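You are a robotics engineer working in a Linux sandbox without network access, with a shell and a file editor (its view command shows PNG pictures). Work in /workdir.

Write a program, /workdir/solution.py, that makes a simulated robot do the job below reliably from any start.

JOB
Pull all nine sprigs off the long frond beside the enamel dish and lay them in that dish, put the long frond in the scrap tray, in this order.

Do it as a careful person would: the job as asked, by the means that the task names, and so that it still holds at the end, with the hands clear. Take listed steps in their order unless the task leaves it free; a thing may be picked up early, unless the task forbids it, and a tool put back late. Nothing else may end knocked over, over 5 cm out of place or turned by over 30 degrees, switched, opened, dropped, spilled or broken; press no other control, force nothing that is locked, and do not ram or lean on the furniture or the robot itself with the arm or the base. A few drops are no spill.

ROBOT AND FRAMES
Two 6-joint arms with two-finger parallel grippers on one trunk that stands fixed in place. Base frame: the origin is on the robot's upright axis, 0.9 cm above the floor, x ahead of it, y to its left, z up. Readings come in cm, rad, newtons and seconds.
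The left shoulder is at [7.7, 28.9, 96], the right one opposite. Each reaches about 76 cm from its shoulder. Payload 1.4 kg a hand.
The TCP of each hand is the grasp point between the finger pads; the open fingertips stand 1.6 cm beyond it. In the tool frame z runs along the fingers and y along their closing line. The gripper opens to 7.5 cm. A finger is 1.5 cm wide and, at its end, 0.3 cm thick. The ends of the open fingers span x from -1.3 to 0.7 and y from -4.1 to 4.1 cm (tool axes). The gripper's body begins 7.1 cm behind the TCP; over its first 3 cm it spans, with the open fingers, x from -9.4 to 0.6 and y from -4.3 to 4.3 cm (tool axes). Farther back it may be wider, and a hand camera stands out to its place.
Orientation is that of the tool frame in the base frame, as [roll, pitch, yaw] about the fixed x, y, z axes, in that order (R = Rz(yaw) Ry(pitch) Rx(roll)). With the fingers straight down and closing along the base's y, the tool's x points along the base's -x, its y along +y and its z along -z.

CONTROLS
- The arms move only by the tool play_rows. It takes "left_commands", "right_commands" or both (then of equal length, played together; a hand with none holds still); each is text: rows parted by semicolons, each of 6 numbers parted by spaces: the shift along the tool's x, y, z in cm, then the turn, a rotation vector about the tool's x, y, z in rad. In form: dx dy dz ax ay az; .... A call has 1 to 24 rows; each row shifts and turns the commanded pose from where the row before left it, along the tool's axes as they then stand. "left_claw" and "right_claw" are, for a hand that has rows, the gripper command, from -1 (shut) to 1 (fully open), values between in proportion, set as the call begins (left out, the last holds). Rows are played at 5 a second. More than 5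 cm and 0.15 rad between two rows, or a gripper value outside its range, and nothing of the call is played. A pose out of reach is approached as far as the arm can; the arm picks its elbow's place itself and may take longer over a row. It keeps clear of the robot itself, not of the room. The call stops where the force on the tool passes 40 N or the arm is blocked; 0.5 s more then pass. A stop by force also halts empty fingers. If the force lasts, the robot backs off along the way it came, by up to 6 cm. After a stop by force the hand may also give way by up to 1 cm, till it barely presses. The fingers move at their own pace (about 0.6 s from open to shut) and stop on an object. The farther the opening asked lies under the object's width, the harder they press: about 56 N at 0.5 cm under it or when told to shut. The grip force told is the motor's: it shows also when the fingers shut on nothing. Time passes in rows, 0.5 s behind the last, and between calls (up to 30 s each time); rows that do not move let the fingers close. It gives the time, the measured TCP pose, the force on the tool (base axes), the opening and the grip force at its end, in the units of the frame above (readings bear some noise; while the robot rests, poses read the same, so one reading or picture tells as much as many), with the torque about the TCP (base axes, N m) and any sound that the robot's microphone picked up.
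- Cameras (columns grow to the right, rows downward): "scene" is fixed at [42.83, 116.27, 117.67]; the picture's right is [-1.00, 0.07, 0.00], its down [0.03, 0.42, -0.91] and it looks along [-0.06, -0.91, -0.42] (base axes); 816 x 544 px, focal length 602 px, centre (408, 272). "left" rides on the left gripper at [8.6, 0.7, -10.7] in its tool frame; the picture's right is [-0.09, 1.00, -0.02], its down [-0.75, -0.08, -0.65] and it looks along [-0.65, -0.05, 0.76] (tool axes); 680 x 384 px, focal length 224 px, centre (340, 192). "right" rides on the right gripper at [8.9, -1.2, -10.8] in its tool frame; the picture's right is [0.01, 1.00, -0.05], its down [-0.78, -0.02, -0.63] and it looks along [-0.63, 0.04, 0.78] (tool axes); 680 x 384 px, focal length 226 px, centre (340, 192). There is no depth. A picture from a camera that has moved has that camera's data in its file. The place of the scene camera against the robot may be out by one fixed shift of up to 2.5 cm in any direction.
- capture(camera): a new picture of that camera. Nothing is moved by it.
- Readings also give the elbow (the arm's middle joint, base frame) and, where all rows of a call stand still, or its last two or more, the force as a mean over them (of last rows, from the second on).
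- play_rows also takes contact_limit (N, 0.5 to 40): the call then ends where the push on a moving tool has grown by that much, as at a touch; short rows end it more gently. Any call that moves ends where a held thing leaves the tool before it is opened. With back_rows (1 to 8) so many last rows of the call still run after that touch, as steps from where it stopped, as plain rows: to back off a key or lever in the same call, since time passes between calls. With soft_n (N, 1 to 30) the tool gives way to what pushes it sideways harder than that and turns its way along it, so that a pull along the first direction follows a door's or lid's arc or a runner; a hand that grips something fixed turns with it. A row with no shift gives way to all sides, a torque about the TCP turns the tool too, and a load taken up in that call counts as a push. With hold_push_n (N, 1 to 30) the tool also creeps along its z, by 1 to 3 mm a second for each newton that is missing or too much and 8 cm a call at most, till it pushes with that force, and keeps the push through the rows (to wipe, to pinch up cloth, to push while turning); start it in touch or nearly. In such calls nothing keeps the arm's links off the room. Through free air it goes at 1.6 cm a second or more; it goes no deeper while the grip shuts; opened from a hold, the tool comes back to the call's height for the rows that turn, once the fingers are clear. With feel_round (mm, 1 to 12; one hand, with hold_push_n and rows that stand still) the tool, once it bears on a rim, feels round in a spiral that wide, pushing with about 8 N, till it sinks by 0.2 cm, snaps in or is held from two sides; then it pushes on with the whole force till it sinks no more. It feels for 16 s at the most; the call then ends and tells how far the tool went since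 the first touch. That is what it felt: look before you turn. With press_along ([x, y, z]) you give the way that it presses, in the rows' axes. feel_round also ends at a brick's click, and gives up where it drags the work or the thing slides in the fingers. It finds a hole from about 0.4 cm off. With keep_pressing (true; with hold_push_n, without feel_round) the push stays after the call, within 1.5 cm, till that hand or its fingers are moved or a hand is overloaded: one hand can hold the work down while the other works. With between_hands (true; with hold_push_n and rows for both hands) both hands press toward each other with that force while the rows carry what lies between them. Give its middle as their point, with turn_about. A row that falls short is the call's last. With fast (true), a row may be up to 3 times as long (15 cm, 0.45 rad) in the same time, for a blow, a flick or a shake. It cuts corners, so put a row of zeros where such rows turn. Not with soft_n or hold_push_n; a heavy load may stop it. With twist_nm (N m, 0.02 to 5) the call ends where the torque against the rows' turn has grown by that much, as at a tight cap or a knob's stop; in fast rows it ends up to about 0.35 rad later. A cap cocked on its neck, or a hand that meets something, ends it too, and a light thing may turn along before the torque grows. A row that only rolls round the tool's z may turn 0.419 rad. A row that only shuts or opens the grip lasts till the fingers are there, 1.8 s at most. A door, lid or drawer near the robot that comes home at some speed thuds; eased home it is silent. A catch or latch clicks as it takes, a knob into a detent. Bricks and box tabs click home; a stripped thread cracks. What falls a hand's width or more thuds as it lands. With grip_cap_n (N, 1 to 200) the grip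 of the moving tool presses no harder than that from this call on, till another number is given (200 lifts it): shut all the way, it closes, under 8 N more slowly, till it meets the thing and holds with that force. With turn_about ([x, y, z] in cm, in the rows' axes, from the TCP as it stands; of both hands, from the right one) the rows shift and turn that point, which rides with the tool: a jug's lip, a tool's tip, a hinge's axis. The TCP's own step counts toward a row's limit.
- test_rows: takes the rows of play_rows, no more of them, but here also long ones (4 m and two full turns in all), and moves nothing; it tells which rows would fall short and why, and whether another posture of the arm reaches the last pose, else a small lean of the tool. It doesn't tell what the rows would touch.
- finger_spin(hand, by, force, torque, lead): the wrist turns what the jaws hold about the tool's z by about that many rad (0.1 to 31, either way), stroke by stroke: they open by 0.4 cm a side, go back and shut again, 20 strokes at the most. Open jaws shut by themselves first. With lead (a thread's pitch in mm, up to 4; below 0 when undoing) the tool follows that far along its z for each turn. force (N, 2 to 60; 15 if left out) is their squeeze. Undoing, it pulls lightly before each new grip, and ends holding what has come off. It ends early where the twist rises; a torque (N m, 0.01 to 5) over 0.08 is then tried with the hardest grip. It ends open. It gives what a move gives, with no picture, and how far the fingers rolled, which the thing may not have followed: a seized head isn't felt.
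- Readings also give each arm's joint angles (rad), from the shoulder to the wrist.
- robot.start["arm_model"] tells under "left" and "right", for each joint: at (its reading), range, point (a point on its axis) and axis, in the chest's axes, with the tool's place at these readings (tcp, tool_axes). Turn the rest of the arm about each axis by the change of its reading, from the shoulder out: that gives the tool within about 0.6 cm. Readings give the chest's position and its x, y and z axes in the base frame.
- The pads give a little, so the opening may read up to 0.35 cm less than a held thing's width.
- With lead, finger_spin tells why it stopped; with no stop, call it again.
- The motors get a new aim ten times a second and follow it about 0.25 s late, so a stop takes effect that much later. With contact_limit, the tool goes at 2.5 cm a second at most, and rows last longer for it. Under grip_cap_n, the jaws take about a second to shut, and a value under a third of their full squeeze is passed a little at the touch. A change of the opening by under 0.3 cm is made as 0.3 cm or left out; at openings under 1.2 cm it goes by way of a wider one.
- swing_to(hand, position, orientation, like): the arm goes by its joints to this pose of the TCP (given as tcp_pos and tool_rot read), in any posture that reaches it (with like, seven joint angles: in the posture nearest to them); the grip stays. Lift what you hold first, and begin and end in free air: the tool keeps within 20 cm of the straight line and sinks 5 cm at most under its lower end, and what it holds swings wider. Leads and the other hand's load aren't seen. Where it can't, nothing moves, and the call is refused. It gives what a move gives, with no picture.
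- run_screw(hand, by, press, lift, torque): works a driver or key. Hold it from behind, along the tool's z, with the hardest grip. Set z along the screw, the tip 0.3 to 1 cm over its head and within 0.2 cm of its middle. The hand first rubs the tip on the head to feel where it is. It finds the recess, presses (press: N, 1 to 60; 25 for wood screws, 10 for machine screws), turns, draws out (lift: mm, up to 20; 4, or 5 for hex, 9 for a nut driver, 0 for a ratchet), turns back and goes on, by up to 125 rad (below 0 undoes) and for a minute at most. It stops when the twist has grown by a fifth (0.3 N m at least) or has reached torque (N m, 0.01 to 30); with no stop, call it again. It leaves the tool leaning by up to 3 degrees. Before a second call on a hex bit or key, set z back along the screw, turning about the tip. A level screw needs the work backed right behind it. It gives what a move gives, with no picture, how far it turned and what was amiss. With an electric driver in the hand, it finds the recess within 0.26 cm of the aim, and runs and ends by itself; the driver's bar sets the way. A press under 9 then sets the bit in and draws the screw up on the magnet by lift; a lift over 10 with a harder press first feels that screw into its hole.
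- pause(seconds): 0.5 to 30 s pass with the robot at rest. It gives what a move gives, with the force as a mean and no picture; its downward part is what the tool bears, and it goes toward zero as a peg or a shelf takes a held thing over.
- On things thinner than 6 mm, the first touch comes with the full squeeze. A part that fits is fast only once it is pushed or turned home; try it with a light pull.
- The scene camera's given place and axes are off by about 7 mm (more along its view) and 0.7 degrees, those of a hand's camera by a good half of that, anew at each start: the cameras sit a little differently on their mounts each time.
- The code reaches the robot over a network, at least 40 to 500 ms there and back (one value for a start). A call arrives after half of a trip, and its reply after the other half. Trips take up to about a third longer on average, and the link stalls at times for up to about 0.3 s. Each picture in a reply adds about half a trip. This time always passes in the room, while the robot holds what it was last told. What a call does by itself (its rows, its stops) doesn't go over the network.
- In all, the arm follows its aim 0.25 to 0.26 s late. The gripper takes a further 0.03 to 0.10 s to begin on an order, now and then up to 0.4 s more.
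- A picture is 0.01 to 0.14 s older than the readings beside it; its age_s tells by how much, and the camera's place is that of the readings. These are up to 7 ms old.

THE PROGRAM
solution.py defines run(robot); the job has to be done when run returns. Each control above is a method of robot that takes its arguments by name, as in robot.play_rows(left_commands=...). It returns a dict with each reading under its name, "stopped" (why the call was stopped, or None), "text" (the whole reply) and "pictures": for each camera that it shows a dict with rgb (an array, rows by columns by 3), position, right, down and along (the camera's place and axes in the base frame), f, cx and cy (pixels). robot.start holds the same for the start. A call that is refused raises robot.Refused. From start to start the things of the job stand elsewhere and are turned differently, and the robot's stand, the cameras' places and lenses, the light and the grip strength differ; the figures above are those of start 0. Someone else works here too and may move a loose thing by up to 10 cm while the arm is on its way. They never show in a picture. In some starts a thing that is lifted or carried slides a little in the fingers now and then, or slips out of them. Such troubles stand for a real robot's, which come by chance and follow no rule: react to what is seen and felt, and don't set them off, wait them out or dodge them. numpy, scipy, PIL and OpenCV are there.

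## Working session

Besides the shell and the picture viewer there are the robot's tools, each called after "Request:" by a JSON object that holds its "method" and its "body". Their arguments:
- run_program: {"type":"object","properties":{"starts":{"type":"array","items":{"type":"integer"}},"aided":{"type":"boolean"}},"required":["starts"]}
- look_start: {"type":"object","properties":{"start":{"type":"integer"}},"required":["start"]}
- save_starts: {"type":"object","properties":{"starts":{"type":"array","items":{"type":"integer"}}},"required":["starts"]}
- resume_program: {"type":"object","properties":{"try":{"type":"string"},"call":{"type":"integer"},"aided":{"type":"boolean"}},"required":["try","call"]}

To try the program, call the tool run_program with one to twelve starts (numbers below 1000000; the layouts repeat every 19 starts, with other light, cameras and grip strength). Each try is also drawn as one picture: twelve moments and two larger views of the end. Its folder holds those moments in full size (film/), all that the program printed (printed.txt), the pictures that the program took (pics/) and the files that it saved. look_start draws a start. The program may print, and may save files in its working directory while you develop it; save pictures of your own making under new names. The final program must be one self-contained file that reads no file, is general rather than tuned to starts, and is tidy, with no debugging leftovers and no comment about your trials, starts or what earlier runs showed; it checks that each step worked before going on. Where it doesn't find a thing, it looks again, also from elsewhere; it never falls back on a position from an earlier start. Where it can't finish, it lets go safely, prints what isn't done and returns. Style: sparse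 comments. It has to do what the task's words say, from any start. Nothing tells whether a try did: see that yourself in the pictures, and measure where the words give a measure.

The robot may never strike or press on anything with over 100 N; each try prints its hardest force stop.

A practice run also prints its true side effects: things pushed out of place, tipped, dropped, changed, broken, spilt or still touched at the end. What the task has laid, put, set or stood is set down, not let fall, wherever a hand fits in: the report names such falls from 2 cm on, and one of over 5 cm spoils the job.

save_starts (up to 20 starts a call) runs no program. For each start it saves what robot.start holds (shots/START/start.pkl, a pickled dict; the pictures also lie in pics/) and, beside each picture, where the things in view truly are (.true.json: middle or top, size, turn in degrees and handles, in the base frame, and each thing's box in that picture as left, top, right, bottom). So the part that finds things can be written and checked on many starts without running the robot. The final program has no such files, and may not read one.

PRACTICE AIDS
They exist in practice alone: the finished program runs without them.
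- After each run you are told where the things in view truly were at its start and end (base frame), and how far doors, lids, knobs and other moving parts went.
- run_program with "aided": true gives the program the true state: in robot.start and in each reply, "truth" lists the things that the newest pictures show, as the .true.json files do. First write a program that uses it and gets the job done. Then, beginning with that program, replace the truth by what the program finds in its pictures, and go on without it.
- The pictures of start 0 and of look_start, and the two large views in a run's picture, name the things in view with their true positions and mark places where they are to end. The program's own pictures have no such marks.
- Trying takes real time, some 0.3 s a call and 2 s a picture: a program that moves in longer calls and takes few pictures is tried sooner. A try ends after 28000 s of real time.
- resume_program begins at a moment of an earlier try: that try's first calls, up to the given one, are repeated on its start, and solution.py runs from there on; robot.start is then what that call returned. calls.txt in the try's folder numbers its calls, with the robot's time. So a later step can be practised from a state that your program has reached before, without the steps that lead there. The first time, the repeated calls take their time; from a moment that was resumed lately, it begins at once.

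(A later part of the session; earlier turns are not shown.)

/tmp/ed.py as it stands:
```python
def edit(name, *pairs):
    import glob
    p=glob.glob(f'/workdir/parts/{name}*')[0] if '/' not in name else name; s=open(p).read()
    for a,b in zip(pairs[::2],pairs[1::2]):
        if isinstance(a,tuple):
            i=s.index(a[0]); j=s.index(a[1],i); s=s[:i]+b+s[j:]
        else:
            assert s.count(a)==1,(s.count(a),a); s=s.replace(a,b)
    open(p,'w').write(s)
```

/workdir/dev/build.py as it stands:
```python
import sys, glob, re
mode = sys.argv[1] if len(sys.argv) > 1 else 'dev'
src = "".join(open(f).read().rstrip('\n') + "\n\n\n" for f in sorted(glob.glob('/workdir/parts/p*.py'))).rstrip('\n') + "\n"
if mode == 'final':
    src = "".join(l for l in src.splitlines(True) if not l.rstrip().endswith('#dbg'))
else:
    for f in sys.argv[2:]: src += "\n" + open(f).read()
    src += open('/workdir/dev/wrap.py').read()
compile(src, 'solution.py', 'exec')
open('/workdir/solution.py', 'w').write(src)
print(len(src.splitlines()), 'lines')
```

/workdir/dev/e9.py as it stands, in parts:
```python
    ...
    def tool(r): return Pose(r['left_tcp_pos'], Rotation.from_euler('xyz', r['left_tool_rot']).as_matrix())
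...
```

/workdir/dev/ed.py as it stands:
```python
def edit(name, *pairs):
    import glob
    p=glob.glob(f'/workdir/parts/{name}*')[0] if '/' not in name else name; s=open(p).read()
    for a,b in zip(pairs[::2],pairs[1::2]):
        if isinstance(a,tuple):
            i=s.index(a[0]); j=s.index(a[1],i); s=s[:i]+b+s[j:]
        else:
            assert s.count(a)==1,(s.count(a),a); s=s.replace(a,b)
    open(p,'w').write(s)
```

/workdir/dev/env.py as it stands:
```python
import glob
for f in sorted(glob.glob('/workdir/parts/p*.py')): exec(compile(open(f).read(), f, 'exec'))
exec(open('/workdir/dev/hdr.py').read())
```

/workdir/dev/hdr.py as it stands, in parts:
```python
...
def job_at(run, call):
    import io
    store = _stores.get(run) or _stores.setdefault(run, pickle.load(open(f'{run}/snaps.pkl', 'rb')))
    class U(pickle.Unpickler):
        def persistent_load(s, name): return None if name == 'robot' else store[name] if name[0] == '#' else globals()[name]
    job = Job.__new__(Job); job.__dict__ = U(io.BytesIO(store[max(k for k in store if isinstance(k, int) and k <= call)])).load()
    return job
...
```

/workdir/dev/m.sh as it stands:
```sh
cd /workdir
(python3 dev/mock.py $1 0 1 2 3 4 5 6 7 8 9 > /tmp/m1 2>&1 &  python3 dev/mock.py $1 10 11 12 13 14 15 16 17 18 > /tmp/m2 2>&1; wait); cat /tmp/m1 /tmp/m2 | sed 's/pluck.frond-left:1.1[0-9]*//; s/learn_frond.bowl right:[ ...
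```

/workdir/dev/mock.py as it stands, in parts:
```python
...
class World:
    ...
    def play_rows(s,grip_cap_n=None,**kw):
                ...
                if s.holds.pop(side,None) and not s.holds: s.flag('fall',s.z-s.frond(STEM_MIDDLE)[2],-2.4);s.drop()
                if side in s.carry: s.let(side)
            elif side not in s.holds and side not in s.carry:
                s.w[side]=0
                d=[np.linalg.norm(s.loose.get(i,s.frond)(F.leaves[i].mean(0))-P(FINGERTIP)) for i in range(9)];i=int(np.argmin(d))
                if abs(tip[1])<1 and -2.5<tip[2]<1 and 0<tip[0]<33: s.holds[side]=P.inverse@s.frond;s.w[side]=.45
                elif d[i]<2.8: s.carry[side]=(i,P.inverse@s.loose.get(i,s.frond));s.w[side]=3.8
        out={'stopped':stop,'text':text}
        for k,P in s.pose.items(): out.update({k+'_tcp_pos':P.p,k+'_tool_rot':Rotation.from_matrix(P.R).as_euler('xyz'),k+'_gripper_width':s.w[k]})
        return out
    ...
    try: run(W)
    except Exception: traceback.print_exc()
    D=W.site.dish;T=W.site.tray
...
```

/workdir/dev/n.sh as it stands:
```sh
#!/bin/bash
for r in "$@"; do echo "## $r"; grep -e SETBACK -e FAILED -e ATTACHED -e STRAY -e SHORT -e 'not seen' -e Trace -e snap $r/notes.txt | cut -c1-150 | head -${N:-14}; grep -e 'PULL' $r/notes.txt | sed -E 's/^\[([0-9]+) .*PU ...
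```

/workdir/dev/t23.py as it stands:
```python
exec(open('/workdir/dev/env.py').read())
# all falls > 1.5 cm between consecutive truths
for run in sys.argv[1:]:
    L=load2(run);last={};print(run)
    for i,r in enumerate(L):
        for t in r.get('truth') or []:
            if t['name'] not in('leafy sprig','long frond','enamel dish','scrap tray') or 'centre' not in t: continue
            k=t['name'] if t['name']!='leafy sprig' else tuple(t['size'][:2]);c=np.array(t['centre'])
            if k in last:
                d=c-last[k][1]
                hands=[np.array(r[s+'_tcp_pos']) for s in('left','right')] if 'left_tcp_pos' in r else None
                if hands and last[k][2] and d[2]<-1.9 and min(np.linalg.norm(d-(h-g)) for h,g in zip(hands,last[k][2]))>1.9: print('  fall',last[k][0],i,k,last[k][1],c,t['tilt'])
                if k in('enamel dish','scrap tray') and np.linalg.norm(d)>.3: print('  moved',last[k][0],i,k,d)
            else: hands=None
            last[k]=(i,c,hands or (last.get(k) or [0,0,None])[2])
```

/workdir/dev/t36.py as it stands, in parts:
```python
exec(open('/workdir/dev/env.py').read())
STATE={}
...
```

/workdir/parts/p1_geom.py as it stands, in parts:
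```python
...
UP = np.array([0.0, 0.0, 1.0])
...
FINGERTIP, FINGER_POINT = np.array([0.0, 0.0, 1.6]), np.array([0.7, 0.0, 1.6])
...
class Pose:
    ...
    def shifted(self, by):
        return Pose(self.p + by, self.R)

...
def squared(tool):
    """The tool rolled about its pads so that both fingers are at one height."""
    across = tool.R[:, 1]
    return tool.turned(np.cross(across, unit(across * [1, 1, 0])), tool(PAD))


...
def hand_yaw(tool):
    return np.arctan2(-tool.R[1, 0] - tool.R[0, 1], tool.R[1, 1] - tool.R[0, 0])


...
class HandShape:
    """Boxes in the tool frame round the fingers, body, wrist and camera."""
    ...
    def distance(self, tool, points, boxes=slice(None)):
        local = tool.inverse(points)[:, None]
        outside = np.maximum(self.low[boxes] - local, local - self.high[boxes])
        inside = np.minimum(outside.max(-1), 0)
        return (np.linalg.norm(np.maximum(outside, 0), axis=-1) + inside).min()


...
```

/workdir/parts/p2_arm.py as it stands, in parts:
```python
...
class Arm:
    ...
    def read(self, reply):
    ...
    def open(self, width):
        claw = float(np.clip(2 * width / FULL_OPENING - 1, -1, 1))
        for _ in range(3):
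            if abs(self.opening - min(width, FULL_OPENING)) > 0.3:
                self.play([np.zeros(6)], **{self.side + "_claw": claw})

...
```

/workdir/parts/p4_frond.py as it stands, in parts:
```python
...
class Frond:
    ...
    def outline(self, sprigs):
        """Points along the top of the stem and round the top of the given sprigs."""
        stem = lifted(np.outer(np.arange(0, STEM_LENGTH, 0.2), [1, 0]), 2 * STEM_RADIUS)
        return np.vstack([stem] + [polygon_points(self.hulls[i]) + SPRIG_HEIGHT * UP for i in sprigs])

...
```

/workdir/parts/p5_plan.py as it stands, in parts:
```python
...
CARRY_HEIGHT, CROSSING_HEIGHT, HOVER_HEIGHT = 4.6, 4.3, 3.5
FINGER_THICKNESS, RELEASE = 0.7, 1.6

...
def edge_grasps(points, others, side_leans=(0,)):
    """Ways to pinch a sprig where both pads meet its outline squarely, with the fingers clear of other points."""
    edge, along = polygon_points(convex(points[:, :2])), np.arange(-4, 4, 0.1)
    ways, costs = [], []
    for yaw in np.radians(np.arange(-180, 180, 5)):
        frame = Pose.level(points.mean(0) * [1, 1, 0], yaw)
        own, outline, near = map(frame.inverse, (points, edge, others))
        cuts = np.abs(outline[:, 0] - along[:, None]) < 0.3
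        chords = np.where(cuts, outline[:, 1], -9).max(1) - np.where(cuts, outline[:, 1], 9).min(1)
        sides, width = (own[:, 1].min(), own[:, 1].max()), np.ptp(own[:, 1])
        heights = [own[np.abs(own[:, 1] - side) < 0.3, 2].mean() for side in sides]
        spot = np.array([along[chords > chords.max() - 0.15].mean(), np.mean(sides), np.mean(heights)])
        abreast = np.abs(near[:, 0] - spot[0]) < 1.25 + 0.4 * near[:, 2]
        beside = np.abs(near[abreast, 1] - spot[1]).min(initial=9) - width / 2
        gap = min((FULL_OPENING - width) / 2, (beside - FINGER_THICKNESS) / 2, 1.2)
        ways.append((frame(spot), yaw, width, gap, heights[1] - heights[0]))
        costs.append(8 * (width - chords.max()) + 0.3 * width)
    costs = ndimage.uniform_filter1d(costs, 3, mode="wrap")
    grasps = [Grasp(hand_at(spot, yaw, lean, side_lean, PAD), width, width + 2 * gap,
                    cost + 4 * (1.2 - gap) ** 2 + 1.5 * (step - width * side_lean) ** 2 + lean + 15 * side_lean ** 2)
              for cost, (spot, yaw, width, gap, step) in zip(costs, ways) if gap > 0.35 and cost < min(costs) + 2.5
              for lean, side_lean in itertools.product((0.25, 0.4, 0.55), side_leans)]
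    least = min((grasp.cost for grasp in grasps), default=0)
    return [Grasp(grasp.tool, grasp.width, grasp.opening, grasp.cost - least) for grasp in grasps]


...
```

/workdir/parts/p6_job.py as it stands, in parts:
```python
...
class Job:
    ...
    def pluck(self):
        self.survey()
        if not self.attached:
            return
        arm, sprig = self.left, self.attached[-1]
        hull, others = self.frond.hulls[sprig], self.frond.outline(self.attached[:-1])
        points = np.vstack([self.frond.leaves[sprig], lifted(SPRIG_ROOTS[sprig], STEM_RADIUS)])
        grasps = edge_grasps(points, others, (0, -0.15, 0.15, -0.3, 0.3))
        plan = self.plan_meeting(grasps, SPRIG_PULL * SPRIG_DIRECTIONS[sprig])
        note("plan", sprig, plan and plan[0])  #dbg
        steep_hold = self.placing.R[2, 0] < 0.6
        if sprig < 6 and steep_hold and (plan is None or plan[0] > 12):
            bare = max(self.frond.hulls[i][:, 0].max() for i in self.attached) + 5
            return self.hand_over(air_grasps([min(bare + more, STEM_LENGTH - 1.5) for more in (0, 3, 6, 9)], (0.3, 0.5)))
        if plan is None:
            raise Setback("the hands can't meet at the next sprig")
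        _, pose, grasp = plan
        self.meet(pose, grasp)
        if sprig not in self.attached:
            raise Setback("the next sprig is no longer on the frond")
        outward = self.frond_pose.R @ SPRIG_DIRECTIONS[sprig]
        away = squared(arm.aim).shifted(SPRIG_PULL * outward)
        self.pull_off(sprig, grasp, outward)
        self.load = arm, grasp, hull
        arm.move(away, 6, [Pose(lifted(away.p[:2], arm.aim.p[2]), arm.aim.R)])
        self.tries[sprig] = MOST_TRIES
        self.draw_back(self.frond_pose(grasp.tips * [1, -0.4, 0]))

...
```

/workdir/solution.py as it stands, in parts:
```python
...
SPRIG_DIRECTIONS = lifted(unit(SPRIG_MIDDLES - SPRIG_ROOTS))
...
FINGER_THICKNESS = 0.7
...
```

```bash
cd /workdir; sed -i "s/k+'_gripper_width':s.w\[k\]}/k+'_gripper_width':s.w[k],k+'_contact_force':[0,0,0]}/; s/except Exception: traceback.print_exc()/except Exception: print(traceback.format_exc()[-450:]);break/" dev/mock.py; sed -i 's/$/ | cut -c1-230 | head -${H:-45}/;1s/ | cut.*//' dev/m.sh; time bash dev/m.sh none
```

```text
0 in dish 9 stem -2.4 regrips 1 425s 252 calls 72 pics cpu 20 pluck/hands:2.0
1 in dish 9 stem -2.4 regrips 1 432s 253 calls 72 pics cpu 15  pluck/hands:1.77
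2 in dish 9 stem -2.4 regrips 1 426s 254 calls 72 pics cpu 14  pluck/hands:1.94
3 in dish 9 stem -2.4 regrips 1 421s 252 calls 72 pics cpu 14 pick_up_frond/frond-rim:1.19 pluck/hands:1.94
4 in dish 9 stem -2.4 regrips 1 443s 253 calls 72 pics cpu 18 pluck/hands:0.95 pluck/frond-left:0.88 pluck/frond-finger:1.84
5 in dish 9 stem -2.4 regrips 1 415s 253 calls 72 pics cpu 12 pluck/hands:1.37
6 in dish 9 stem -2.4 regrips 1 423s 254 calls 72 pics cpu 12  pluck/hands:1.53
7 in dish 9 stem -2.4 regrips 1 411s 250 calls 72 pics cpu 12 pluck/hands:2.0
8 in dish 9 stem -2.4 regrips 1 428s 254 calls 72 pics cpu 13 pluck/hands:1.42
9 in dish 9 stem -2.4 regrips 1 417s 254 calls 72 pics cpu 12  pick_up_frond/frond-rim:1.13 pluck/bowl frond:-0.51 pluck/hands:1.37
10 in dish 9 stem -2.4 regrips 1 425s 253 calls 72 pics cpu 18 pluck/hands:1.37
11 in dish 9 stem -2.4 regrips 1 426s 263 calls 72 pics cpu 26 lay/rim left:0.1 pluck/frond-left:1.01 pluck/front:-12.44 pluck/hands:1.37 pluck/tip-rim left:0.37
12 in dish 9 stem -2.4 regrips 1 422s 253 calls 72 pics cpu 16 pluck/hands:2.0
13 in dish 9 stem -2.4 regrips 1 422s 253 calls 72 pics cpu 16  pick_up_frond/bowl frond:-0.66 pluck/hands:1.37
14 in dish 9 stem -2.4 regrips 1 416s 252 calls 72 pics cpu 13 pick_up_frond/bowl frond:-0.74 pluck/bowl frond:-1.4 pluck/hands:2.0
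15 in dish 9 stem -2.4 regrips 1 433s 252 calls 72 pics cpu 14 pluck/hands:1.42
16 in dish 9 stem -2.4 regrips 1 427s 253 calls 72 pics cpu 14 lay/bowl left:-0.72 pluck/hands:1.42 pluck/bowl frond:-1.15
17 in dish 9 stem -2.4 regrips 1 433s 253 calls 72 pics cpu 12 pluck/hands:1.21 pluck/frond-left:1.09
18 in dish 9 stem -2.4 regrips 1 420s 253 calls 72 pics cpu 13 pick_up_frond/front:-13.02 pluck/front:-13.56 lay/rim left:0.16 pluck/hands:2.0
real	2m23.510s
user	4m43.160s
sys	0m1.080s
```

```bash
cd /workdir; python3 dev/mock.py none 4 17 -v -f | grep -e MEET -e FLAG -e ' plan ' | cut -c1-200 | head -60; python3 dev/build.py dev
```

```text
    pluck plan 8 0.5459875667614323
    pluck MEET left [8] cost 0.15000000000000013 at [-1.5   3.    4.44] 96.81317947739632 tips [36.51  0.13 -0.16] 175.0 [-0.39  0.  ] w 4.643865900300442 7.0438659003004425
    pluck plan 7 0.5464824853213901
    pluck MEET left [7] cost 0.15000000000000213 at [-7.5   3.    4.01] 96.81317947739632 tips [31.37  2.68 -0.59] -119.99999999999999 [-0.39  0.  ] w 4.746564663130936 5.686705723890451
    pluck plan 6 0.7066443839617924
    pluck MEET left [6] cost 0.1499999999999999 at [-1.5   4.5   4.35] 108.81317947739632 tips [31.3  -2.99 -0.25] -70.0 [-0.39  0.  ] w 4.613820841457812 5.622196779504612
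    pluck plan 5 7.955711440327323
    pluck MEET left [5] cost 2.531165001701246 at [-9.    3.    4.04] 96.81317947739632 tips [23.81  2.43 -0.56] -105.1164774593105 [-0.5 -0.3] w 4.612588308086849 5.860573491188457
    pluck plan 4 6.894867756910161
    pluck MEET left [4] cost 1.5697463430543532 at [-4.5   4.5   3.79] 126.81317947739632 tips [24.2  -3.17 -0.81] 98.25469661692071 [-0.39  0.15] w 5.486957783832235 6.826573762963672
FLAG ('pluck', 'hands') 5 1.0 ('left', array([-3.1,  4.9,  7.6]), -135, array([-0.17, -0.38, -0.91])) ('right', array([-22.9,  -4.7,   6.3]), -54, array([ 0.34, -0.4 , -0.85]))
    pluck plan 3 None
    pluck MEET left [3] cost 0.3 at [-15.    12.     4.01] 144.81317947739632 tips [28.14  0.   -0.59] -180.0 [-0.3  0. ] w 0.6 2.4
    take_butt_back MEET right [3] cost 0.4 at [-21.    -1.5    5.26] 102.81317947739633 tips [ 2.1  -0.03  0.16] -174.79999452137116 [0.74 0.2 ] w 0.6 2.4
    pluck plan 3 0.8959281719649227
    pluck MEET left [3] cost 0.2261661975866578 at [-7.5  3.   4. ] 96.81317947739632 tips [16.54  3.2  -0.6 ] -115.0 [-0.39  0.  ] w 4.66031425002477 6.697940746192653
    pluck plan 2 2.2180308416081176
    pluck MEET left [2] cost 0.18371049672987683 at [-4.5   4.5   3.95] 108.81317947739632 tips [16.27 -3.24 -0.65] 113.91807637161186 [-0.24  0.15] w 4.94107049759069 6.247197657008097
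    pluck plan 1 4.574648353272578
    pluck MEET left [1] cost 1.8120360788455911 at [-9.   -1.5   4.13] 90.81317947739632 tips [ 8.12  2.67 -0.49] -107.5709182479953 [-0.52 -0.15] w 5.034314118027287 7.050488836903627
    pluck plan 0 10.086118031906304
    pluck MEET left [0] cost 6.981983468127608 at [-9.    1.5   3.94] 108.81317947739632 tips [ 8.3  -3.68 -0.66] 112.82406283709571 [-0.24  0.3 ] w 4.9665466700935 7.053871308653428
    take_stem_over MEET left [] cost 1.8 at [-18.     4.5    4.08] 96.81317947739632 tips [16.5  -0.35 -0.52] 174.68729602447127 [-0.4   0.39] w 0.6 2.4
    pluck plan 8 0.22849949640760442
    pluck MEET left [8] cost 0.0 at [-9.    0.    4.41] 91.8234465706043 tips [36.78  0.11 -0.19] 175.0 [-0.25  0.  ] w 4.643865900300442 7.0438659003004425
    pluck plan 7 0.32958769892573575
    pluck MEET left [7] cost 1.7763568394002505e-15 at [-9.    3.    3.99] 91.8234465706043 tips [31.51  2.91 -0.61] -119.99999999999999 [-0.25  0.  ] w 4.746564663130936 5.686705723890451
    pluck plan 6 0.3405479690440223
    pluck MEET left [6] cost 0.0 at [-9.    0.    4.32] 97.8234465706043 tips [31.21 -2.73 -0.28] -70.0 [-0.25  0.  ] w 4.613820841457812 5.622196779504612
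    pluck plan 5 0.4667020455332981
    pluck MEET left [5] cost 2.842170943040401e-14 at [-9.    1.5   3.86] 85.82344657060432 tips [24.48  2.76 -0.74] -110.0 [-0.25  0.  ] w 4.612588308086849 5.860573491188457
    pluck plan 4 0.5004830694245066
    pluck MEET left [4] cost 1.4210854715202004e-14 at [-9.   3.   3.9] 115.82344657060432 tips [24.42 -3.29 -0.7 ] 105.00000000000001 [-0.25  0.  ] w 5.299058566662644 6.806889000306007
    pluck plan 3 5.421405001395564
    pluck MEET left [3] cost 3.3214945833569733 at [-7.5  3.   3.8] 103.82344657060432 tips [16.48  3.26 -0.8 ] -93.25469661692073 [-0.39 -0.15] w 5.359917139560464 7.332450754201621
    pluck plan 2 5.01313200543481
    pluck MEET left [2] cost 1.267556456876823 at [-9.    3.    3.98] 127.8234465706043 tips [16.31 -3.   -0.62] 102.57091824799531 [-0.52  0.15] w 5.2756178952895265 6.88160468915179
    pluck plan 1 None
    pluck MEET left [1] cost 0.3 at [-22.5    3.     4.01] 103.82344657060432 tips [20.64  0.   -0.59] -180.0 [-0.3  0. ] w 0.6 2.4
    take_butt_back MEET right [1] cost 0.0 at [-37.5    0.     4.78] 103.82344657060432 tips [2.1  0.   0.18] -180.0 [0.75 0.  ] w 0.6 2.4
    pluck plan 1 8.265244888847144
    pluck MEET left [1] cost 0.49479259449452795 at [-12.     4.5    4.67] 97.8234465706043 tips [ 8.37  2.58 -0.51] -110.0 [-0.52  0.  ] w 5.034314118027287 7.050488836903627
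    pluck plan 0 6.91618585124409
    pluck MEET left [0] cost 0.514024204473345 at [-10.5    3.     3.98] 127.8234465706043 tips [ 8.7  -3.1  -0.62] 110.0 [-0.52  0.  ] w 4.967193216542578 7.367193216542578
    take_stem_over MEET left [] cost 0.4 at [-24.   -1.5   4. ] 61.82344657060432 tips [16.5  -0.18 -0.6 ] 178.26245502285994 [-0.29  0.2 ] w 0.6 2.4
1844 lines
```

```bash
cd /workdir; python3 - <<'E'
exec(open('/workdir/dev/ed.py').read())
edit('p5','(beside - FINGER_THICKNESS) / 2, 1.2)','0.6 * (beside - FINGER_THICKNESS), 1.2)','FINGER_THICKNESS, RELEASE = 0.7','FINGER_THICKNESS, RELEASE = 0.55','if gap > 0.35 and','if gap > 0.45 and','grasp.opening, grasp.cost - least)','grasp.opening, 1.5 * (grasp.cost - least))')
edit('p6','plan[0] > 12)','plan[0] > (3.5 if sprig < 4 else 13))')
E
python3 dev/mock.py none 4 17 | cut -c1-200; python3 dev/build.py dev
```

```text
4 in dish 9 stem -2.4 regrips 1 437s 253 calls 72 pics cpu 16 pluck/hands:1.23 pluck/frond-left:0.88 pluck/front:-13.11
17 in dish 9 stem -2.4 regrips 1 433s 252 calls 72 pics cpu 12 pluck/hands:1.33
1844 lines
```

Request:
{"method": "run_program", "body": {"starts": [109,110,112,99,101,114], "aided": true}}

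```text
start 109: the program ran to its end; ended at 615 s after 362 calls; force stops 0; side effects: none; picture: runs/031_start109/film.png
truly, at the start (base frame, cm): enamel dish middle [46.1, 15.4, 76.3], turned 100.0 degrees; leafy sprig middle [50.5, -31.0, 75.7], turned 75.0 degrees; leafy sprig middle [41.8, -29.2, 75.7], turned 75.0 degrees; leafy sprig middle [52.0, -23.6, 75.7], turned 75.0 degrees; leafy sprig middle [43.9, -21.8, 75.7], turned 75.0 degrees; leafy sprig middle [53.6, -16.0, 75.7], turned 75.0 degrees; leafy sprig middle [46.8, -14.0, 75.7], turned 75.0 degrees; leafy sprig middle [55.2, -9.6, 75.7], turned 75.0 degrees; leafy sprig middle [49.1, -7.4, 75.7], turned 75.0 degrees; leafy sprig middle [53.0, -3.2, 75.7], turned 75.0 degrees; long frond middle [48.1, -22.8, 75.1], turned 75.0 degrees; scrap tray top [46.2, 57.1, 75.2], turned 81.0 degrees
truly, at the end (base frame, cm): enamel dish middle [46.1, 15.4, 76.3], turned 100.0 degrees; leafy sprig middle [50.9, -31.6, 75.7], turned 86.0 degrees; leafy sprig middle [51.7, 11.7, 76.1], turned 19.0 degrees; leafy sprig middle [46.3, 7.9, 76.1], turned 135.0 degrees; leafy sprig middle [42.5, 14.4, 76.4], turned -10.0 degrees; leafy sprig middle [48.5, 17.5, 76.1], turned 100.0 degrees; leafy sprig middle [40.1, 19.5, 76.1], turned 81.0 degrees; leafy sprig middle [47.2, 22.3, 76.3], turned 89.0 degrees; leafy sprig middle [50.1, 27.2, 76.2], turned 11.0 degrees; leafy sprig middle [40.7, 24.6, 76.1], turned 168.0 degrees; long frond middle [47.0, -24.0, 75.1], turned 86.0 degrees; scrap tray top [46.2, 57.1, 75.2], turned 81.0 degrees
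Not done: not all sprigs are in the dish, and the frond isn't in the scrap tray (the hands can't meet at the next sprig).

start 110: the program ran to its end; ended at 673 s after 389 calls; force stops 0; side effects: none; picture: runs/031_start110/film.png
truly, at the start (base frame, cm): enamel dish middle [39.5, 14.2, 77.0], turned 100.0 degrees; leafy sprig middle [52.4, -32.7, 76.4], turned 115.0 degrees; leafy sprig middle [44.5, -36.9, 76.4], turned 115.0 degrees; leafy sprig middle [48.7, -26.0, 76.4], turned 115.0 degrees; leafy sprig middle [41.4, -29.8, 76.4], turned 115.0 degrees; leafy sprig middle [45.1, -19.2, 76.4], turned 115.0 degrees; leafy sprig middle [38.6, -22.0, 76.4], turned 115.0 degrees; leafy sprig middle [42.2, -13.2, 76.4], turned 115.0 degrees; leafy sprig middle [36.1, -15.4, 76.4], turned 115.0 degrees; leafy sprig middle [36.5, -9.7, 76.4], turned 115.0 degrees; long frond middle [45.3, -27.9, 75.8], turned 115.0 degrees; scrap tray top [31.0, 50.4, 75.9], turned 94.0 degrees
truly, at the end (base frame, cm): enamel dish middle [39.8, 14.2, 77.0], turned 100.0 degrees; leafy sprig middle [50.9, -31.8, 76.4], turned 85.0 degrees; leafy sprig middle [37.0, 7.1, 77.0], turned 69.0 degrees; leafy sprig middle [43.8, 9.5, 76.8], turned 90.0 degrees; leafy sprig middle [38.2, 12.7, 76.9], turned 2.0 degrees; leafy sprig middle [41.6, 18.4, 77.0], turned 105.0 degrees; leafy sprig middle [34.2, 18.1, 76.8], turned 96.0 degrees; leafy sprig middle [38.7, 23.2, 76.8], turned 158.0 degrees; leafy sprig middle [43.2, 24.4, 76.8], turned 27.0 degrees; leafy sprig middle [33.6, 23.1, 76.8], turned 149.0 degrees; long frond middle [47.2, -24.1, 75.8], turned 85.0 degrees; scrap tray top [31.0, 50.4, 75.9], turned 94.0 degrees; large steel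 basin middle [75.7, -9.2, 82.9], turned 129.0 degrees; steel bowl middle [66.2, 23.0, 82.0], turned 96.0 degrees
Not done: not all sprigs are in the dish, and the frond isn't in the scrap tray (the hands can't meet at the next sprig).

start 112: the program ran to its end; ended at 558 s after 409 calls; force stops 0; side effects: none; picture: runs/031_start112/film.png
truly, at the start (base frame, cm): enamel dish middle [39.5, 12.3, 77.0], turned 93.0 degrees; leafy sprig middle [49.7, -38.5, 76.4], turned 108.0 degrees; leafy sprig middle [41.3, -41.7, 76.4], turned 108.0 degrees; leafy sprig middle [46.8, -31.5, 76.4], turned 108.0 degrees; leafy sprig middle [39.1, -34.3, 76.4], turned 108.0 degrees; leafy sprig middle [44.1, -24.2, 76.4], turned 108.0 degrees; leafy sprig middle [37.3, -26.2, 76.4], turned 108.0 degrees; leafy sprig middle [41.9, -17.9, 76.4], turned 108.0 degrees; leafy sprig middle [35.6, -19.4, 76.4], turned 108.0 degrees; leafy sprig middle [36.6, -13.7, 76.4], turned 108.0 degrees; long frond middle [43.2, -32.9, 75.8], turned 108.0 degrees; scrap tray top [40.2, 48.2, 75.9], turned 101.0 degrees; large steel basin middle [76.1, -17.2, 82.9], turned 66.0 degrees
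truly, at the end (base frame, cm): enamel dish middle [39.5, 12.3, 77.0], turned 93.0 degrees; leafy sprig middle [35.8, 5.3, 76.8], turned -167.0 degrees; leafy sprig middle [43.1, 8.2, 76.8], turned 2.0 degrees; leafy sprig middle [38.7, 11.1, 77.0], turned -121.0 degrees; leafy sprig middle [43.8, 15.5, 76.8], turned 9.0 degrees; leafy sprig middle [35.2, 14.7, 76.8], turned 167.0 degrees; leafy sprig middle [39.2, 18.2, 76.8], turned 136.0 degrees; leafy sprig middle [41.7, 0.9, 76.8], turned 96.0 degrees; leafy sprig middle [43.0, 22.3, 76.8], turned 123.0 degrees; leafy sprig middle [35.1, 21.8, 76.8], turned 168.0 degrees; long frond middle [40.0, 48.0, 76.2], turned -79.0 degrees; scrap tray top [40.9, 48.3, 75.9], turned 101.0 degrees; scrap tray middle [40.9, 48.3, 77.2], turned 101.0 degrees; moringa sprig middle [56.2, 57.8, 76.8], turned 92.0 degrees; moringa sprig middle [57.1, 59.9, 77.9], turned 92.0 degrees; moringa sprig middle [61.1, 55.6, 78.3], turned 92.0 degrees

start 99: the program ran to its end; ended at 666 s after 497 calls; force stops 0; side effects: none; picture: runs/031_start99/film.png
truly, at the start (base frame, cm): enamel dish middle [53.0, 3.0, 76.0], turned 82.0 degrees; leafy sprig middle [62.0, -44.7, 75.4], turned 97.0 degrees; leafy sprig middle [53.2, -46.1, 75.4], turned 97.0 degrees; leafy sprig middle [60.7, -37.2, 75.4], turned 97.0 degrees; leafy sprig middle [52.5, -38.4, 75.4], turned 97.0 degrees; leafy sprig middle [59.5, -29.5, 75.4], turned 97.0 degrees; leafy sprig middle [52.4, -30.1, 75.4], turned 97.0 degrees; leafy sprig middle [58.6, -23.0, 75.4], turned 97.0 degrees; leafy sprig middle [52.2, -23.1, 75.4], turned 97.0 degrees; leafy sprig middle [54.4, -17.8, 75.4], turned 97.0 degrees; long frond middle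 [56.8, -37.8, 74.8], turned 97.0 degrees; scrap tray top [55.5, 42.4, 74.9], turned 92.0 degrees
truly, at the end (base frame, cm): enamel dish middle [53.0, 3.0, 76.0], turned 82.0 degrees; leafy sprig middle [50.1, -6.1, 76.1], turned 109.0 degrees; leafy sprig middle [56.0, -2.7, 75.8], turned 44.0 degrees; leafy sprig middle [48.8, -0.5, 75.8], turned 175.0 degrees; leafy sprig middle [51.9, 2.8, 76.0], turned 103.0 degrees; leafy sprig middle [58.1, 4.9, 75.8], turned 63.0 degrees; leafy sprig middle [48.8, 8.7, 76.1], turned 67.0 degrees; leafy sprig middle [54.0, 9.2, 75.8], turned 61.0 degrees; leafy sprig middle [57.6, 12.5, 75.8], turned 125.0 degrees; leafy sprig middle [50.0, 13.6, 75.8], turned 136.0 degrees; long frond middle [55.7, 41.9, 75.2], turned -89.0 degrees; scrap tray top [55.4, 42.4, 74.9], turned 92.0 degrees; scrap tray middle [55.4, 42.4, 76.3], turned 92.0 degrees; moringa sprig middle [73.2, 51.6, 75.8], turned 88.0 degrees; moringa sprig middle [74.2, 53.7, 76.9], turned 88.0 degrees; moringa sprig middle [77.9, 49.0, 77.3], turned 88.0 degrees

start 101: the program ran to its end; ended at 685 s after 403 calls; force stops 0; side effects: long frond was let fall 2 cm into its place; picture: runs/031_start101/film.png
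truly, at the start (base frame, cm): enamel dish middle [35.3, 18.7, 75.6], turned 100.0 degrees; leafy sprig middle [52.2, -27.5, 75.0], turned 111.0 degrees; leafy sprig middle [44.1, -31.1, 75.0], turned 111.0 degrees; leafy sprig middle [49.1, -20.6, 75.0], turned 111.0 degrees; leafy sprig middle [41.5, -23.9, 75.0], turned 111.0 degrees; leafy sprig middle [45.9, -13.5, 75.0], turned 111.0 degrees; leafy sprig middle [39.3, -15.8, 75.0], turned 111.0 degrees; leafy sprig middle [43.4, -7.4, 75.0], turned 111.0 degrees; leafy sprig middle [37.2, -9.2, 75.0], turned 111.0 degrees; leafy sprig middle [38.0, -3.4, 75.0], turned 111.0 degrees; long frond middle [45.5, -22.2, 74.4], turned 111.0 degrees; scrap tray top [35.4, 56.9, 74.5], turned 112.0 degrees; steel bowl middle [66.0, 30.5, 80.7], turned 97.0 degrees
truly, at the end (base frame, cm): enamel dish middle [35.3, 18.5, 75.6], turned 100.0 degrees; leafy sprig middle [40.5, 10.3, 75.4], turned 107.0 degrees; leafy sprig middle [32.5, 15.0, 75.7], turned -13.0 degrees; leafy sprig middle [38.6, 16.7, 75.4], turned 53.0 degrees; leafy sprig middle [30.4, 20.3, 75.4], turned 49.0 degrees; leafy sprig middle [39.7, 22.6, 75.4], turned 110.0 degrees; leafy sprig middle [33.9, 24.8, 75.7], turned 49.0 degrees; leafy sprig middle [35.1, 9.0, 75.4], turned 123.0 degrees; leafy sprig middle [37.5, 28.8, 75.4], turned 10.0 degrees; leafy sprig middle [29.6, 27.3, 75.4], turned 140.0 degrees; long frond middle [35.8, 56.6, 74.8], turned -68.0 degrees; scrap tray top [35.2, 56.8, 74.5], turned 112.0 degrees; scrap tray middle [35.2, 56.8, 75.9], turned 112.0 degrees; moringa sprig middle [50.3, 66.5, 75.5], turned 97.0 degrees; moringa sprig middle [51.0, 68.7, 76.6], turned 97.0 degrees; moringa sprig middle [55.4, 64.8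, 76.9], turned 97.0 degrees

start 114: the program ran to its end; ended at 586 s after 417 calls; force stops 0; side effects: none; picture: runs/031_start114/film.png
truly, at the start (base frame, cm): enamel dish middle [49.6, 9.3, 75.6], turned 96.0 degrees; leafy sprig middle [61.7, -37.3, 75.0], turned 92.0 degrees; leafy sprig middle [52.8, -38.0, 75.0], turned 92.0 degrees; leafy sprig middle [61.0, -29.8, 75.0], turned 92.0 degrees; leafy sprig middle [52.7, -30.3, 75.0], turned 92.0 degrees; leafy sprig middle [60.4, -22.0, 75.0], turned 92.0 degrees; leafy sprig middle [53.3, -22.0, 75.0], turned 92.0 degrees; leafy sprig middle [60.1, -15.4, 75.0], turned 92.0 degrees; leafy sprig middle [53.6, -15.0, 75.0], turned 92.0 degrees; leafy sprig middle [56.2, -9.9, 75.0], turned 92.0 degrees; long frond middle [57.1, -30.1, 74.4], turned 92.0 degrees; scrap tray top [49.4, 56.3, 74.5], turned 103.0 degrees
truly, at the end (base frame, cm): enamel dish middle [49.6, 9.3, 75.6], turned 96.0 degrees; leafy sprig middle [48.8, 0.5, 75.4], turned -103.0 degrees; leafy sprig middle [54.6, 4.9, 76.5], turned 9.0 degrees; leafy sprig middle [45.5, 4.9, 75.4], turned 105.0 degrees; leafy sprig middle [50.7, 8.1, 75.4], turned 50.0 degrees; leafy sprig middle [44.8, 11.6, 75.4], turned 17.0 degrees; leafy sprig middle [54.3, 13.6, 75.4], turned 10.0 degrees; leafy sprig middle [47.8, 16.4, 75.7], turned 159.0 degrees; leafy sprig middle [52.8, 18.8, 75.4], turned 5.0 degrees; leafy sprig middle [43.4, 19.0, 75.4], turned 147.0 degrees; long frond middle [49.1, 55.9, 74.8], turned -77.0 degrees; scrap tray top [49.8, 56.4, 74.5], turned 102.0 degrees; scrap tray middle [49.8, 56.4, 75.9], turned 102.0 degrees; moringa sprig middle [65.4, 60.5, 75.5], turned 96.0 degrees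; moringa sprig middle [66.1, 62.7, 76.6], turned 96.0 degrees; moringa sprig middle [70.5, 58.7, 76.9], turned 96.0 degrees
```

```bash
cd /workdir; mkdir -p old/v5; cp parts/* old/v5; N=12 bash dev/n.sh runs/031*; python3 dev/t23.py runs/031* | head -40
```

```text
## runs/031_start101
[141 234s]      SHORT stopped in row 4 (left hand): the held thing left the tool; the commanded pose is now the measured one
[141 234s] SETBACK the left arm stopped: stopped in row 4 (left hand): the held thing left the tool; the commanded pose is now the measured one
[142 236s]      SHORT stopped in row 3 (left hand): the held thing left the tool; the commanded pose is now the measured one
[142 236s] SETBACK the right arm stopped: stopped in row 3 (left hand): the held thing left the tool; the commanded pose is now the measured one
[148 245s] SETBACK a sprig slipped out of the hand
[386 656s]      SHORT left [ 1.26 -0.52  0.5 ] 0.06
77:s8 175 4.6 4.24 3.9 2 1;110:s7 -120 4.7 3.86 3.9 3 1;140:s6 -70 4.5 4.05 4.05 0 1;166:s5 -110 4.5 3.67 3.69 1 1;189:s4 -75 5.2 4.62 4.62 0 1;266:s3 -115 4.6 4.2 4.2 1 1;294:s2 -69 5.1 4.83 4.43 1 1;321:s1 -103 5.2 4.35 4.35 1 1;347:s0 -69 4.9 4.46 4.39 1 1;
[403 684s] cpu 59.3
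## runs/031_start109
[244 431s]      SHORT stopped in row 4 (left hand): the held thing left the tool; the commanded pose is now the measured one
[246 438s] SETBACK a sprig slipped out of the hand
[328 571s] SETBACK the hands can't meet at the next sprig
[330 574s] SETBACK the hands can't meet at the next sprig
[332 576s] SETBACK the hands can't meet at the next sprig
[334 579s] SETBACK the hands can't meet at the next sprig
[336 581s] SETBACK the hands can't meet at the next sprig
[338 584s] SETBACK the hands can't meet at the next sprig
[338 584s] FAILED the hands can't meet at the next sprig
78:s8 170 4.4 3.97 3.94 2 1;105:s7 -120 4.7 4.38 4.38 1 1;130:s6 -70 4.6 4.03 4.03 1 1;157:s5 -110 4.6 4.15 4.12 1 1;185:s4 -75 5.3 4.38 4.35 1 1;213:s3 -110 4.8 4.49 4.49 1 1;244:s2 -64 5.0 4.7 1.45 0 1;314:s1 -105 5.1 4.44 4.44 1 1;
[362 614s] cpu 59.45
## runs/031_start110
[285 483s]      SHORT right [ 0.46 -1.7  -0.09] 0.47
[286 484s]      SHORT right [ 0.38 -1.93 -0.42] 0.5
[344 587s]      SHORT right [ 0.01 -1.8   0.78] 0.46
[345 588s]      SHORT right [ 0.28 -1.86  0.48] 0.52
[346 589s]      SHORT stopped in row 1 (right hand): the arm was blocked; the commanded pose is now the measured one
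[346 589s] SETBACK the right arm stopped: stopped in row 1 (right hand): the arm was blocked; the commanded pose is now the measured one
[353 610s]      SHORT right [ 0.5  -1.84  1.08] 0.37
[354 612s]      SHORT right [ 0.72 -1.97  0.74] 0.44
[355 613s]      SHORT stopped in row 1 (right hand): the arm was blocked; the commanded pose is now the measured one
[355 613s] SETBACK the right arm stopped: stopped in row 1 (right hand): the arm was blocked; the commanded pose is now the measured one
[362 634s]      SHORT stopped in row 17 (right hand): the arm was blocked; the commanded pose is now the measured one
[362 634s] SETBACK the right arm stopped: stopped in row 17 (right hand): the arm was blocked; the commanded pose is now the measured one
76:s8 175 4.6 3.96 3.96 1 1;104:s7 -120 4.7 3.9 3.9 1 1;133:s6 -70 4.6 3.87 3.85 1 1;162:s5 -110 4.6 4.09 3.96 1 1;191:s4 -75 5.3 4.49 4.47 1 1;270:s3 -110 4.8 4.04 4.04 1 1;295:s2 -69 5.1 4.33 4.33 1 1;329:s1 -105 5.1 4.49 4.49 1 1;
[389 672s] cpu 61.41
## runs/031_start112
[137 176s]      SHORT left [-0.82 -1.14 -0.2 ] 0.67
[138 178s]      SHORT stopped in row 3 (left hand): the held thing left the tool; the commanded pose is now the measured one
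[140 182s] SETBACK a sprig slipped out of the hand
83:s8 165 4.5 3.85 3.83 2 1;111:s7 -120 4.6 3.98 3.98 2 1;138:s6 -70 4.5 3.92 2.9 2 1;163:s5 -110 4.5 3.51 3.51 3 1;189:s4 105 5.2 4.73 4.28 2 1;267:s3 -115 4.6 3.8 3.78 1 1;302:s2 109 5.0 4.36 4.36 1 1;328:s1 -105 5.1 4.19 4.19 1 1;355:s0 110 4.9 3.56 3.55 1 1;
[409 558s] cpu 59.8
## runs/031_start114
76:s8 175 4.6 3.85 3.85 1 1;104:s7 -120 4.7 4.51 4.14 1 1;133:s6 -70 4.7 3.74 3.74 1 1;167:s5 -110 4.6 3.81 3.81 1 1;201:s4 -80 5.5 4.33 4.33 1 1;276:s3 -116 4.7 4.18 4.18 1 1;302:s2 -69 5.1 4.33 4.33 1 1;335:s1 -105 5.2 4.44 4.44 1 1;362:s0 103 5.1 4.37 4.37 1 1;
[417 586s] cpu 59.63
## runs/031_start99
[262 342s] SETBACK the left hand didn't come into line
[411 551s]      SHORT left [ 0.31 -0.12  2.2 ] 0.37
[412 552s]      SHORT left [ 0.59 -0.41  3.98] 0.37
[413 553s] SETBACK the left hand met something
[440 591s]      SHORT stopped in row 4 (left hand): the held thing left the tool; the commanded pose is now the measured one
[442 598s] SETBACK a sprig slipped out of the hand
78:s8 175 4.6 3.96 3.96 2 1;116:s7 -120 4.7 4.32 3.99 2 1;145:s6 -69 4.6 3.9 3.9 2 1;223:s5 -109 4.6 3.96 3.96 1 1;294:s4 -80 5.4 4.5 4.5 1 1;322:s3 -115 4.7 4.05 4.02 1 1;354:s2 109 5.1 4.38 4.38 1 1;386:s1 -98 5.2 4.29 4.29 1 1;440:s0 -73 5.1 4.71 3.81 0 1;
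[497 666s] cpu 75.56
runs/031_start101
  fall 65 66 (6.6, 4.5) [36.3 10.1 82. ] [36.2 10.4 79.9] 0
  fall 141 142 (4.4, 6.5) [35.1 10.9 80.1] [35.   9.3 75.4] 0
  moved 148 149 enamel dish [ 0.  -0.3  0. ]
  fall 397 398 long frond [35.6 56.5 77.4] [35.8 56.6 74.8] 0
runs/031_start109
  fall 65 66 (6.6, 4.5) [45.9  6.4 82.7] [46.5  6.5 80.4] 1
  fall 243 244 (5.6, 7.2) [48.   7.2 80.3] [46.7  8.  76.1] 0
runs/031_start110
  fall 58 59 (6.6, 4.5) [41.6 -5.3 83.8] [42.2 -5.5 81.6] 1
  fall 386 387 (6.1, 8.1) [ 50.8 -31.8  79. ] [ 50.9 -31.8  76.4] 0
  fall 386 387 long frond [ 47.2 -24.   78. ] [ 47.2 -24.1  75.8] 0
runs/031_start112
  fall 137 138 (4.4, 6.5) [41.5  4.3 82.4] [40.4  5.3 76.8] 0
  moved 403 404 scrap tray [0.7 0.1 0. ]
runs/031_start114
  moved 411 412 scrap tray [0.4 0.1 0. ]
runs/031_start99
  fall 67 68 (6.6, 4.5) [48.6  5.1 83.1] [48.6  5.  80.4] 0
  fall 393 394 (5.5, 8.4) [55.6 -2.7 77.8] [56.  -2.7 75.8] 0
  fall 439 440 (6.1, 8.1) [48.7 -4.8 80.4] [50.1 -6.1 76.1] 5
  fall 491 492 long frond [55.7 41.9 77.6] [55.7 41.9 75.2] 0
```

```bash
cd /workdir; cat > dev/g.sh <<'E'
#!/bin/bash
# notes between two calls
awk -v a=$2 -v b=$3 '{n=substr($1,2)+0} n>=a&&n<=b' runs/$1/notes.txt | sed 's/  */ /g; s/ [0-9]*s\]/]/; s/truetilt/T/' | cut -c1-${W:-150}
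E
bash dev/g.sh 031_start109 262 328 | grep -v -e '^\[[0-9]*\] stem'; python3 - <<'E'
exec(open('/workdir/dev/env.py').read())
STATE={}
for run,c in(('runs/031_start109',328),('runs/031_start110',375),('runs/031_start101',340)):
    job=job_at('/workdir/'+run,c);hold=job.placing.inverse;print(run,job.attached,hold(FINGERTIP),hold.R[:,2],np.degrees(hand_yaw(hold)))
    F=job.frond;G=edge_grasps(np.vstack([F.leaves[0],[7,0,.3]]),F.outline([]),(0,-.15,.15,-.3,.3));o=F.outline([0]);R=[]
    for g in G:
        H,T=HandShape(.6),HandShape(g.opening);st=[g.tool,squared(g.tool).shifted(2.4*SPRIG_DIRECTIONS[0]),g.tool.shifted(5*UP)]
        R.append((np.array([min(T.distance(t,hold(H.points)),H.distance(hold,t(T.points))) for t in st]+[T.distance(t,o[::4],T.BEHIND_FINGERS) for t in st[:2]]),round(np.degrees(hand_yaw(g.tool))),g.tool.R[2,:2],round(g.cost,1)))
    for r in sorted(R,key=lambda r:-r[0].min())[:2]: print(*r)
    print(sum(r[0].min()>1.3 for r in R),len(R))
E
```

```text
[265] sight 1.0 x [0. 0. 0.] [0. 0. 0.] ERR [ 0.22 -0.32 0.21] yaw -4.6 T 1 tilt [1.4 0. ]
[265] line_up 0.0 [0.01 0.18 0.03] [-0.4 0.2 -0.2]
[269] sight 1.0 x [0. 0. 0.] [0. 0. 0.] ERR [ 0.1 -0.35 0.21] yaw -4.7 T 1 tilt [1.4 0. ]
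[269] line_up 0.0 [0.06 0.04 0.21] [-0.2 0.3 -0.3]
[272] width 0.52
[276] == take_butt_back
[276] MEET right [1] cost 0.0 at [-34.5 4.5 4.78] 104.12 tips [2.1 0. 0.18] -180.0 [0.75 0. ] w 0.6 2.4
[282] sight 0.95 x [0. 0.34 0.08] [-0.9 0.6 3.8] ERR [-0.07 -0.39 0.34] yaw -1.2 T 1 tilt [ 0.3 -0.5]
[282] line_up 3.6 [-0.25 -0.73 -0.08] [-2.5 0.1 2.8]
[284] sight 0.95 x [-0.01 0.02 -0.06] [0.2 0.3 0.3] ERR [-0.08 -0.39 0.28] yaw -1.0 T 1 tilt [-0. -0.3]
[284] line_up 3.6 [0.05 0.07 0.07] [-0.9 0.1 0. ]
[289] sight 0.95 x [-0.23 0.01 0.02] [ 0.2 0. -0.1] ERR [-0.01 -0.61 0.31] yaw 0.1 T 1 tilt [-0.1 -0.1]
[289] line_up 0.0 [-0. -0.15 0.25] [-0.3 0.3 0.1]
[291] width 0.49
[295] == pluck
[299] sight 0.86 x [-0.25 1.54 -0.42] [-1.2 -0.2 -1.4] ERR [-1.65 -1.26 -0.35] yaw -1.8 T 1 tilt [ 0.2 -1.3]
[299] plan 1 9.76
[299] MEET left [1] cost 0.45 at [-13.5 6. 4.11] 92.12 tips [ 8.41 2.33 -0.49] -105.0 [-0.52 0. ] w 5.08 7.48
[306] sight 0.88 x [-0.13 -1.1 -0.2 ] [ 2.7 -0.6 -1.6] ERR [-0.19 -0.53 0.98] yaw -2.4 T 2 tilt [0.8 2.2]
[306] line_up 3.6 [ 0.84 -0.33 -0.58] [-1. -2.7 -1.6]
[311] sight 0.86 x [-0.13 -0.17 -0.3 ] [-0.2 -0.1 0.3] ERR [-0.1 -0.66 0.7 ] yaw -2.1 T 2 tilt [0.9 2. ]
[311] line_up 0.0 [ 0.07 0.14 -0.23] [-0.1 -0.2 0.1]
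[314] HEARD play_rows heard: pop
[314] PULL 1 -105 5.1 4.44 4.44 1 1
[316] == lay
[316] LAY [-5.94 -4.58 1.58] -90.88 -0.83
[322] release [0.17 0. 0.34] 4.44
[326] == pluck
[328] sight 0.82 x [-0.8 1.22 -0.19] [-0.3 -0.1 0.7] ERR [-1.42 -2.48 -0.75] yaw -2.8 T 3 tilt [-0.1 -0.7]
[328] plan 0 None
[328] SETBACK the hands can't meet at the next sprig
[328] == pluck
runs/031_start109 [0] [ 3.54 -1.42  1.05] [ 0.74  0.01 -0.67] -177.51152974698877
[1.06 2.38 1.85 1.43 1.92] 120 [-0.5  0.3] 11.7
[1.74 0.92 3.4  2.03 2.54] -73 [-0.24 -0.3 ] 10.1
0 150
runs/031_start110 [0] [4.47 0.57 0.06] [ 0.72  0.03 -0.69] -177.87400247265865
[1.19 1.38 1.32 1.85 2.54] 103 [-0.24  0.3 ] 9.9
[1.12 1.36 1.5  1.51 2.2 ] 101 [-0.37  0.3 ] 10.1
0 120
runs/031_start101 [0] [ 4.11  0.07 -0.8 ] [ 0.76 -0.03 -0.65] 178.94072490830834
[1.56 1.73 2.   1.87 2.57] 103 [-0.24  0.3 ] 9.8
[1.76 1.89 2.09 1.54 2.23] 101 [-0.37  0.3 ] 10.0
8 150
```

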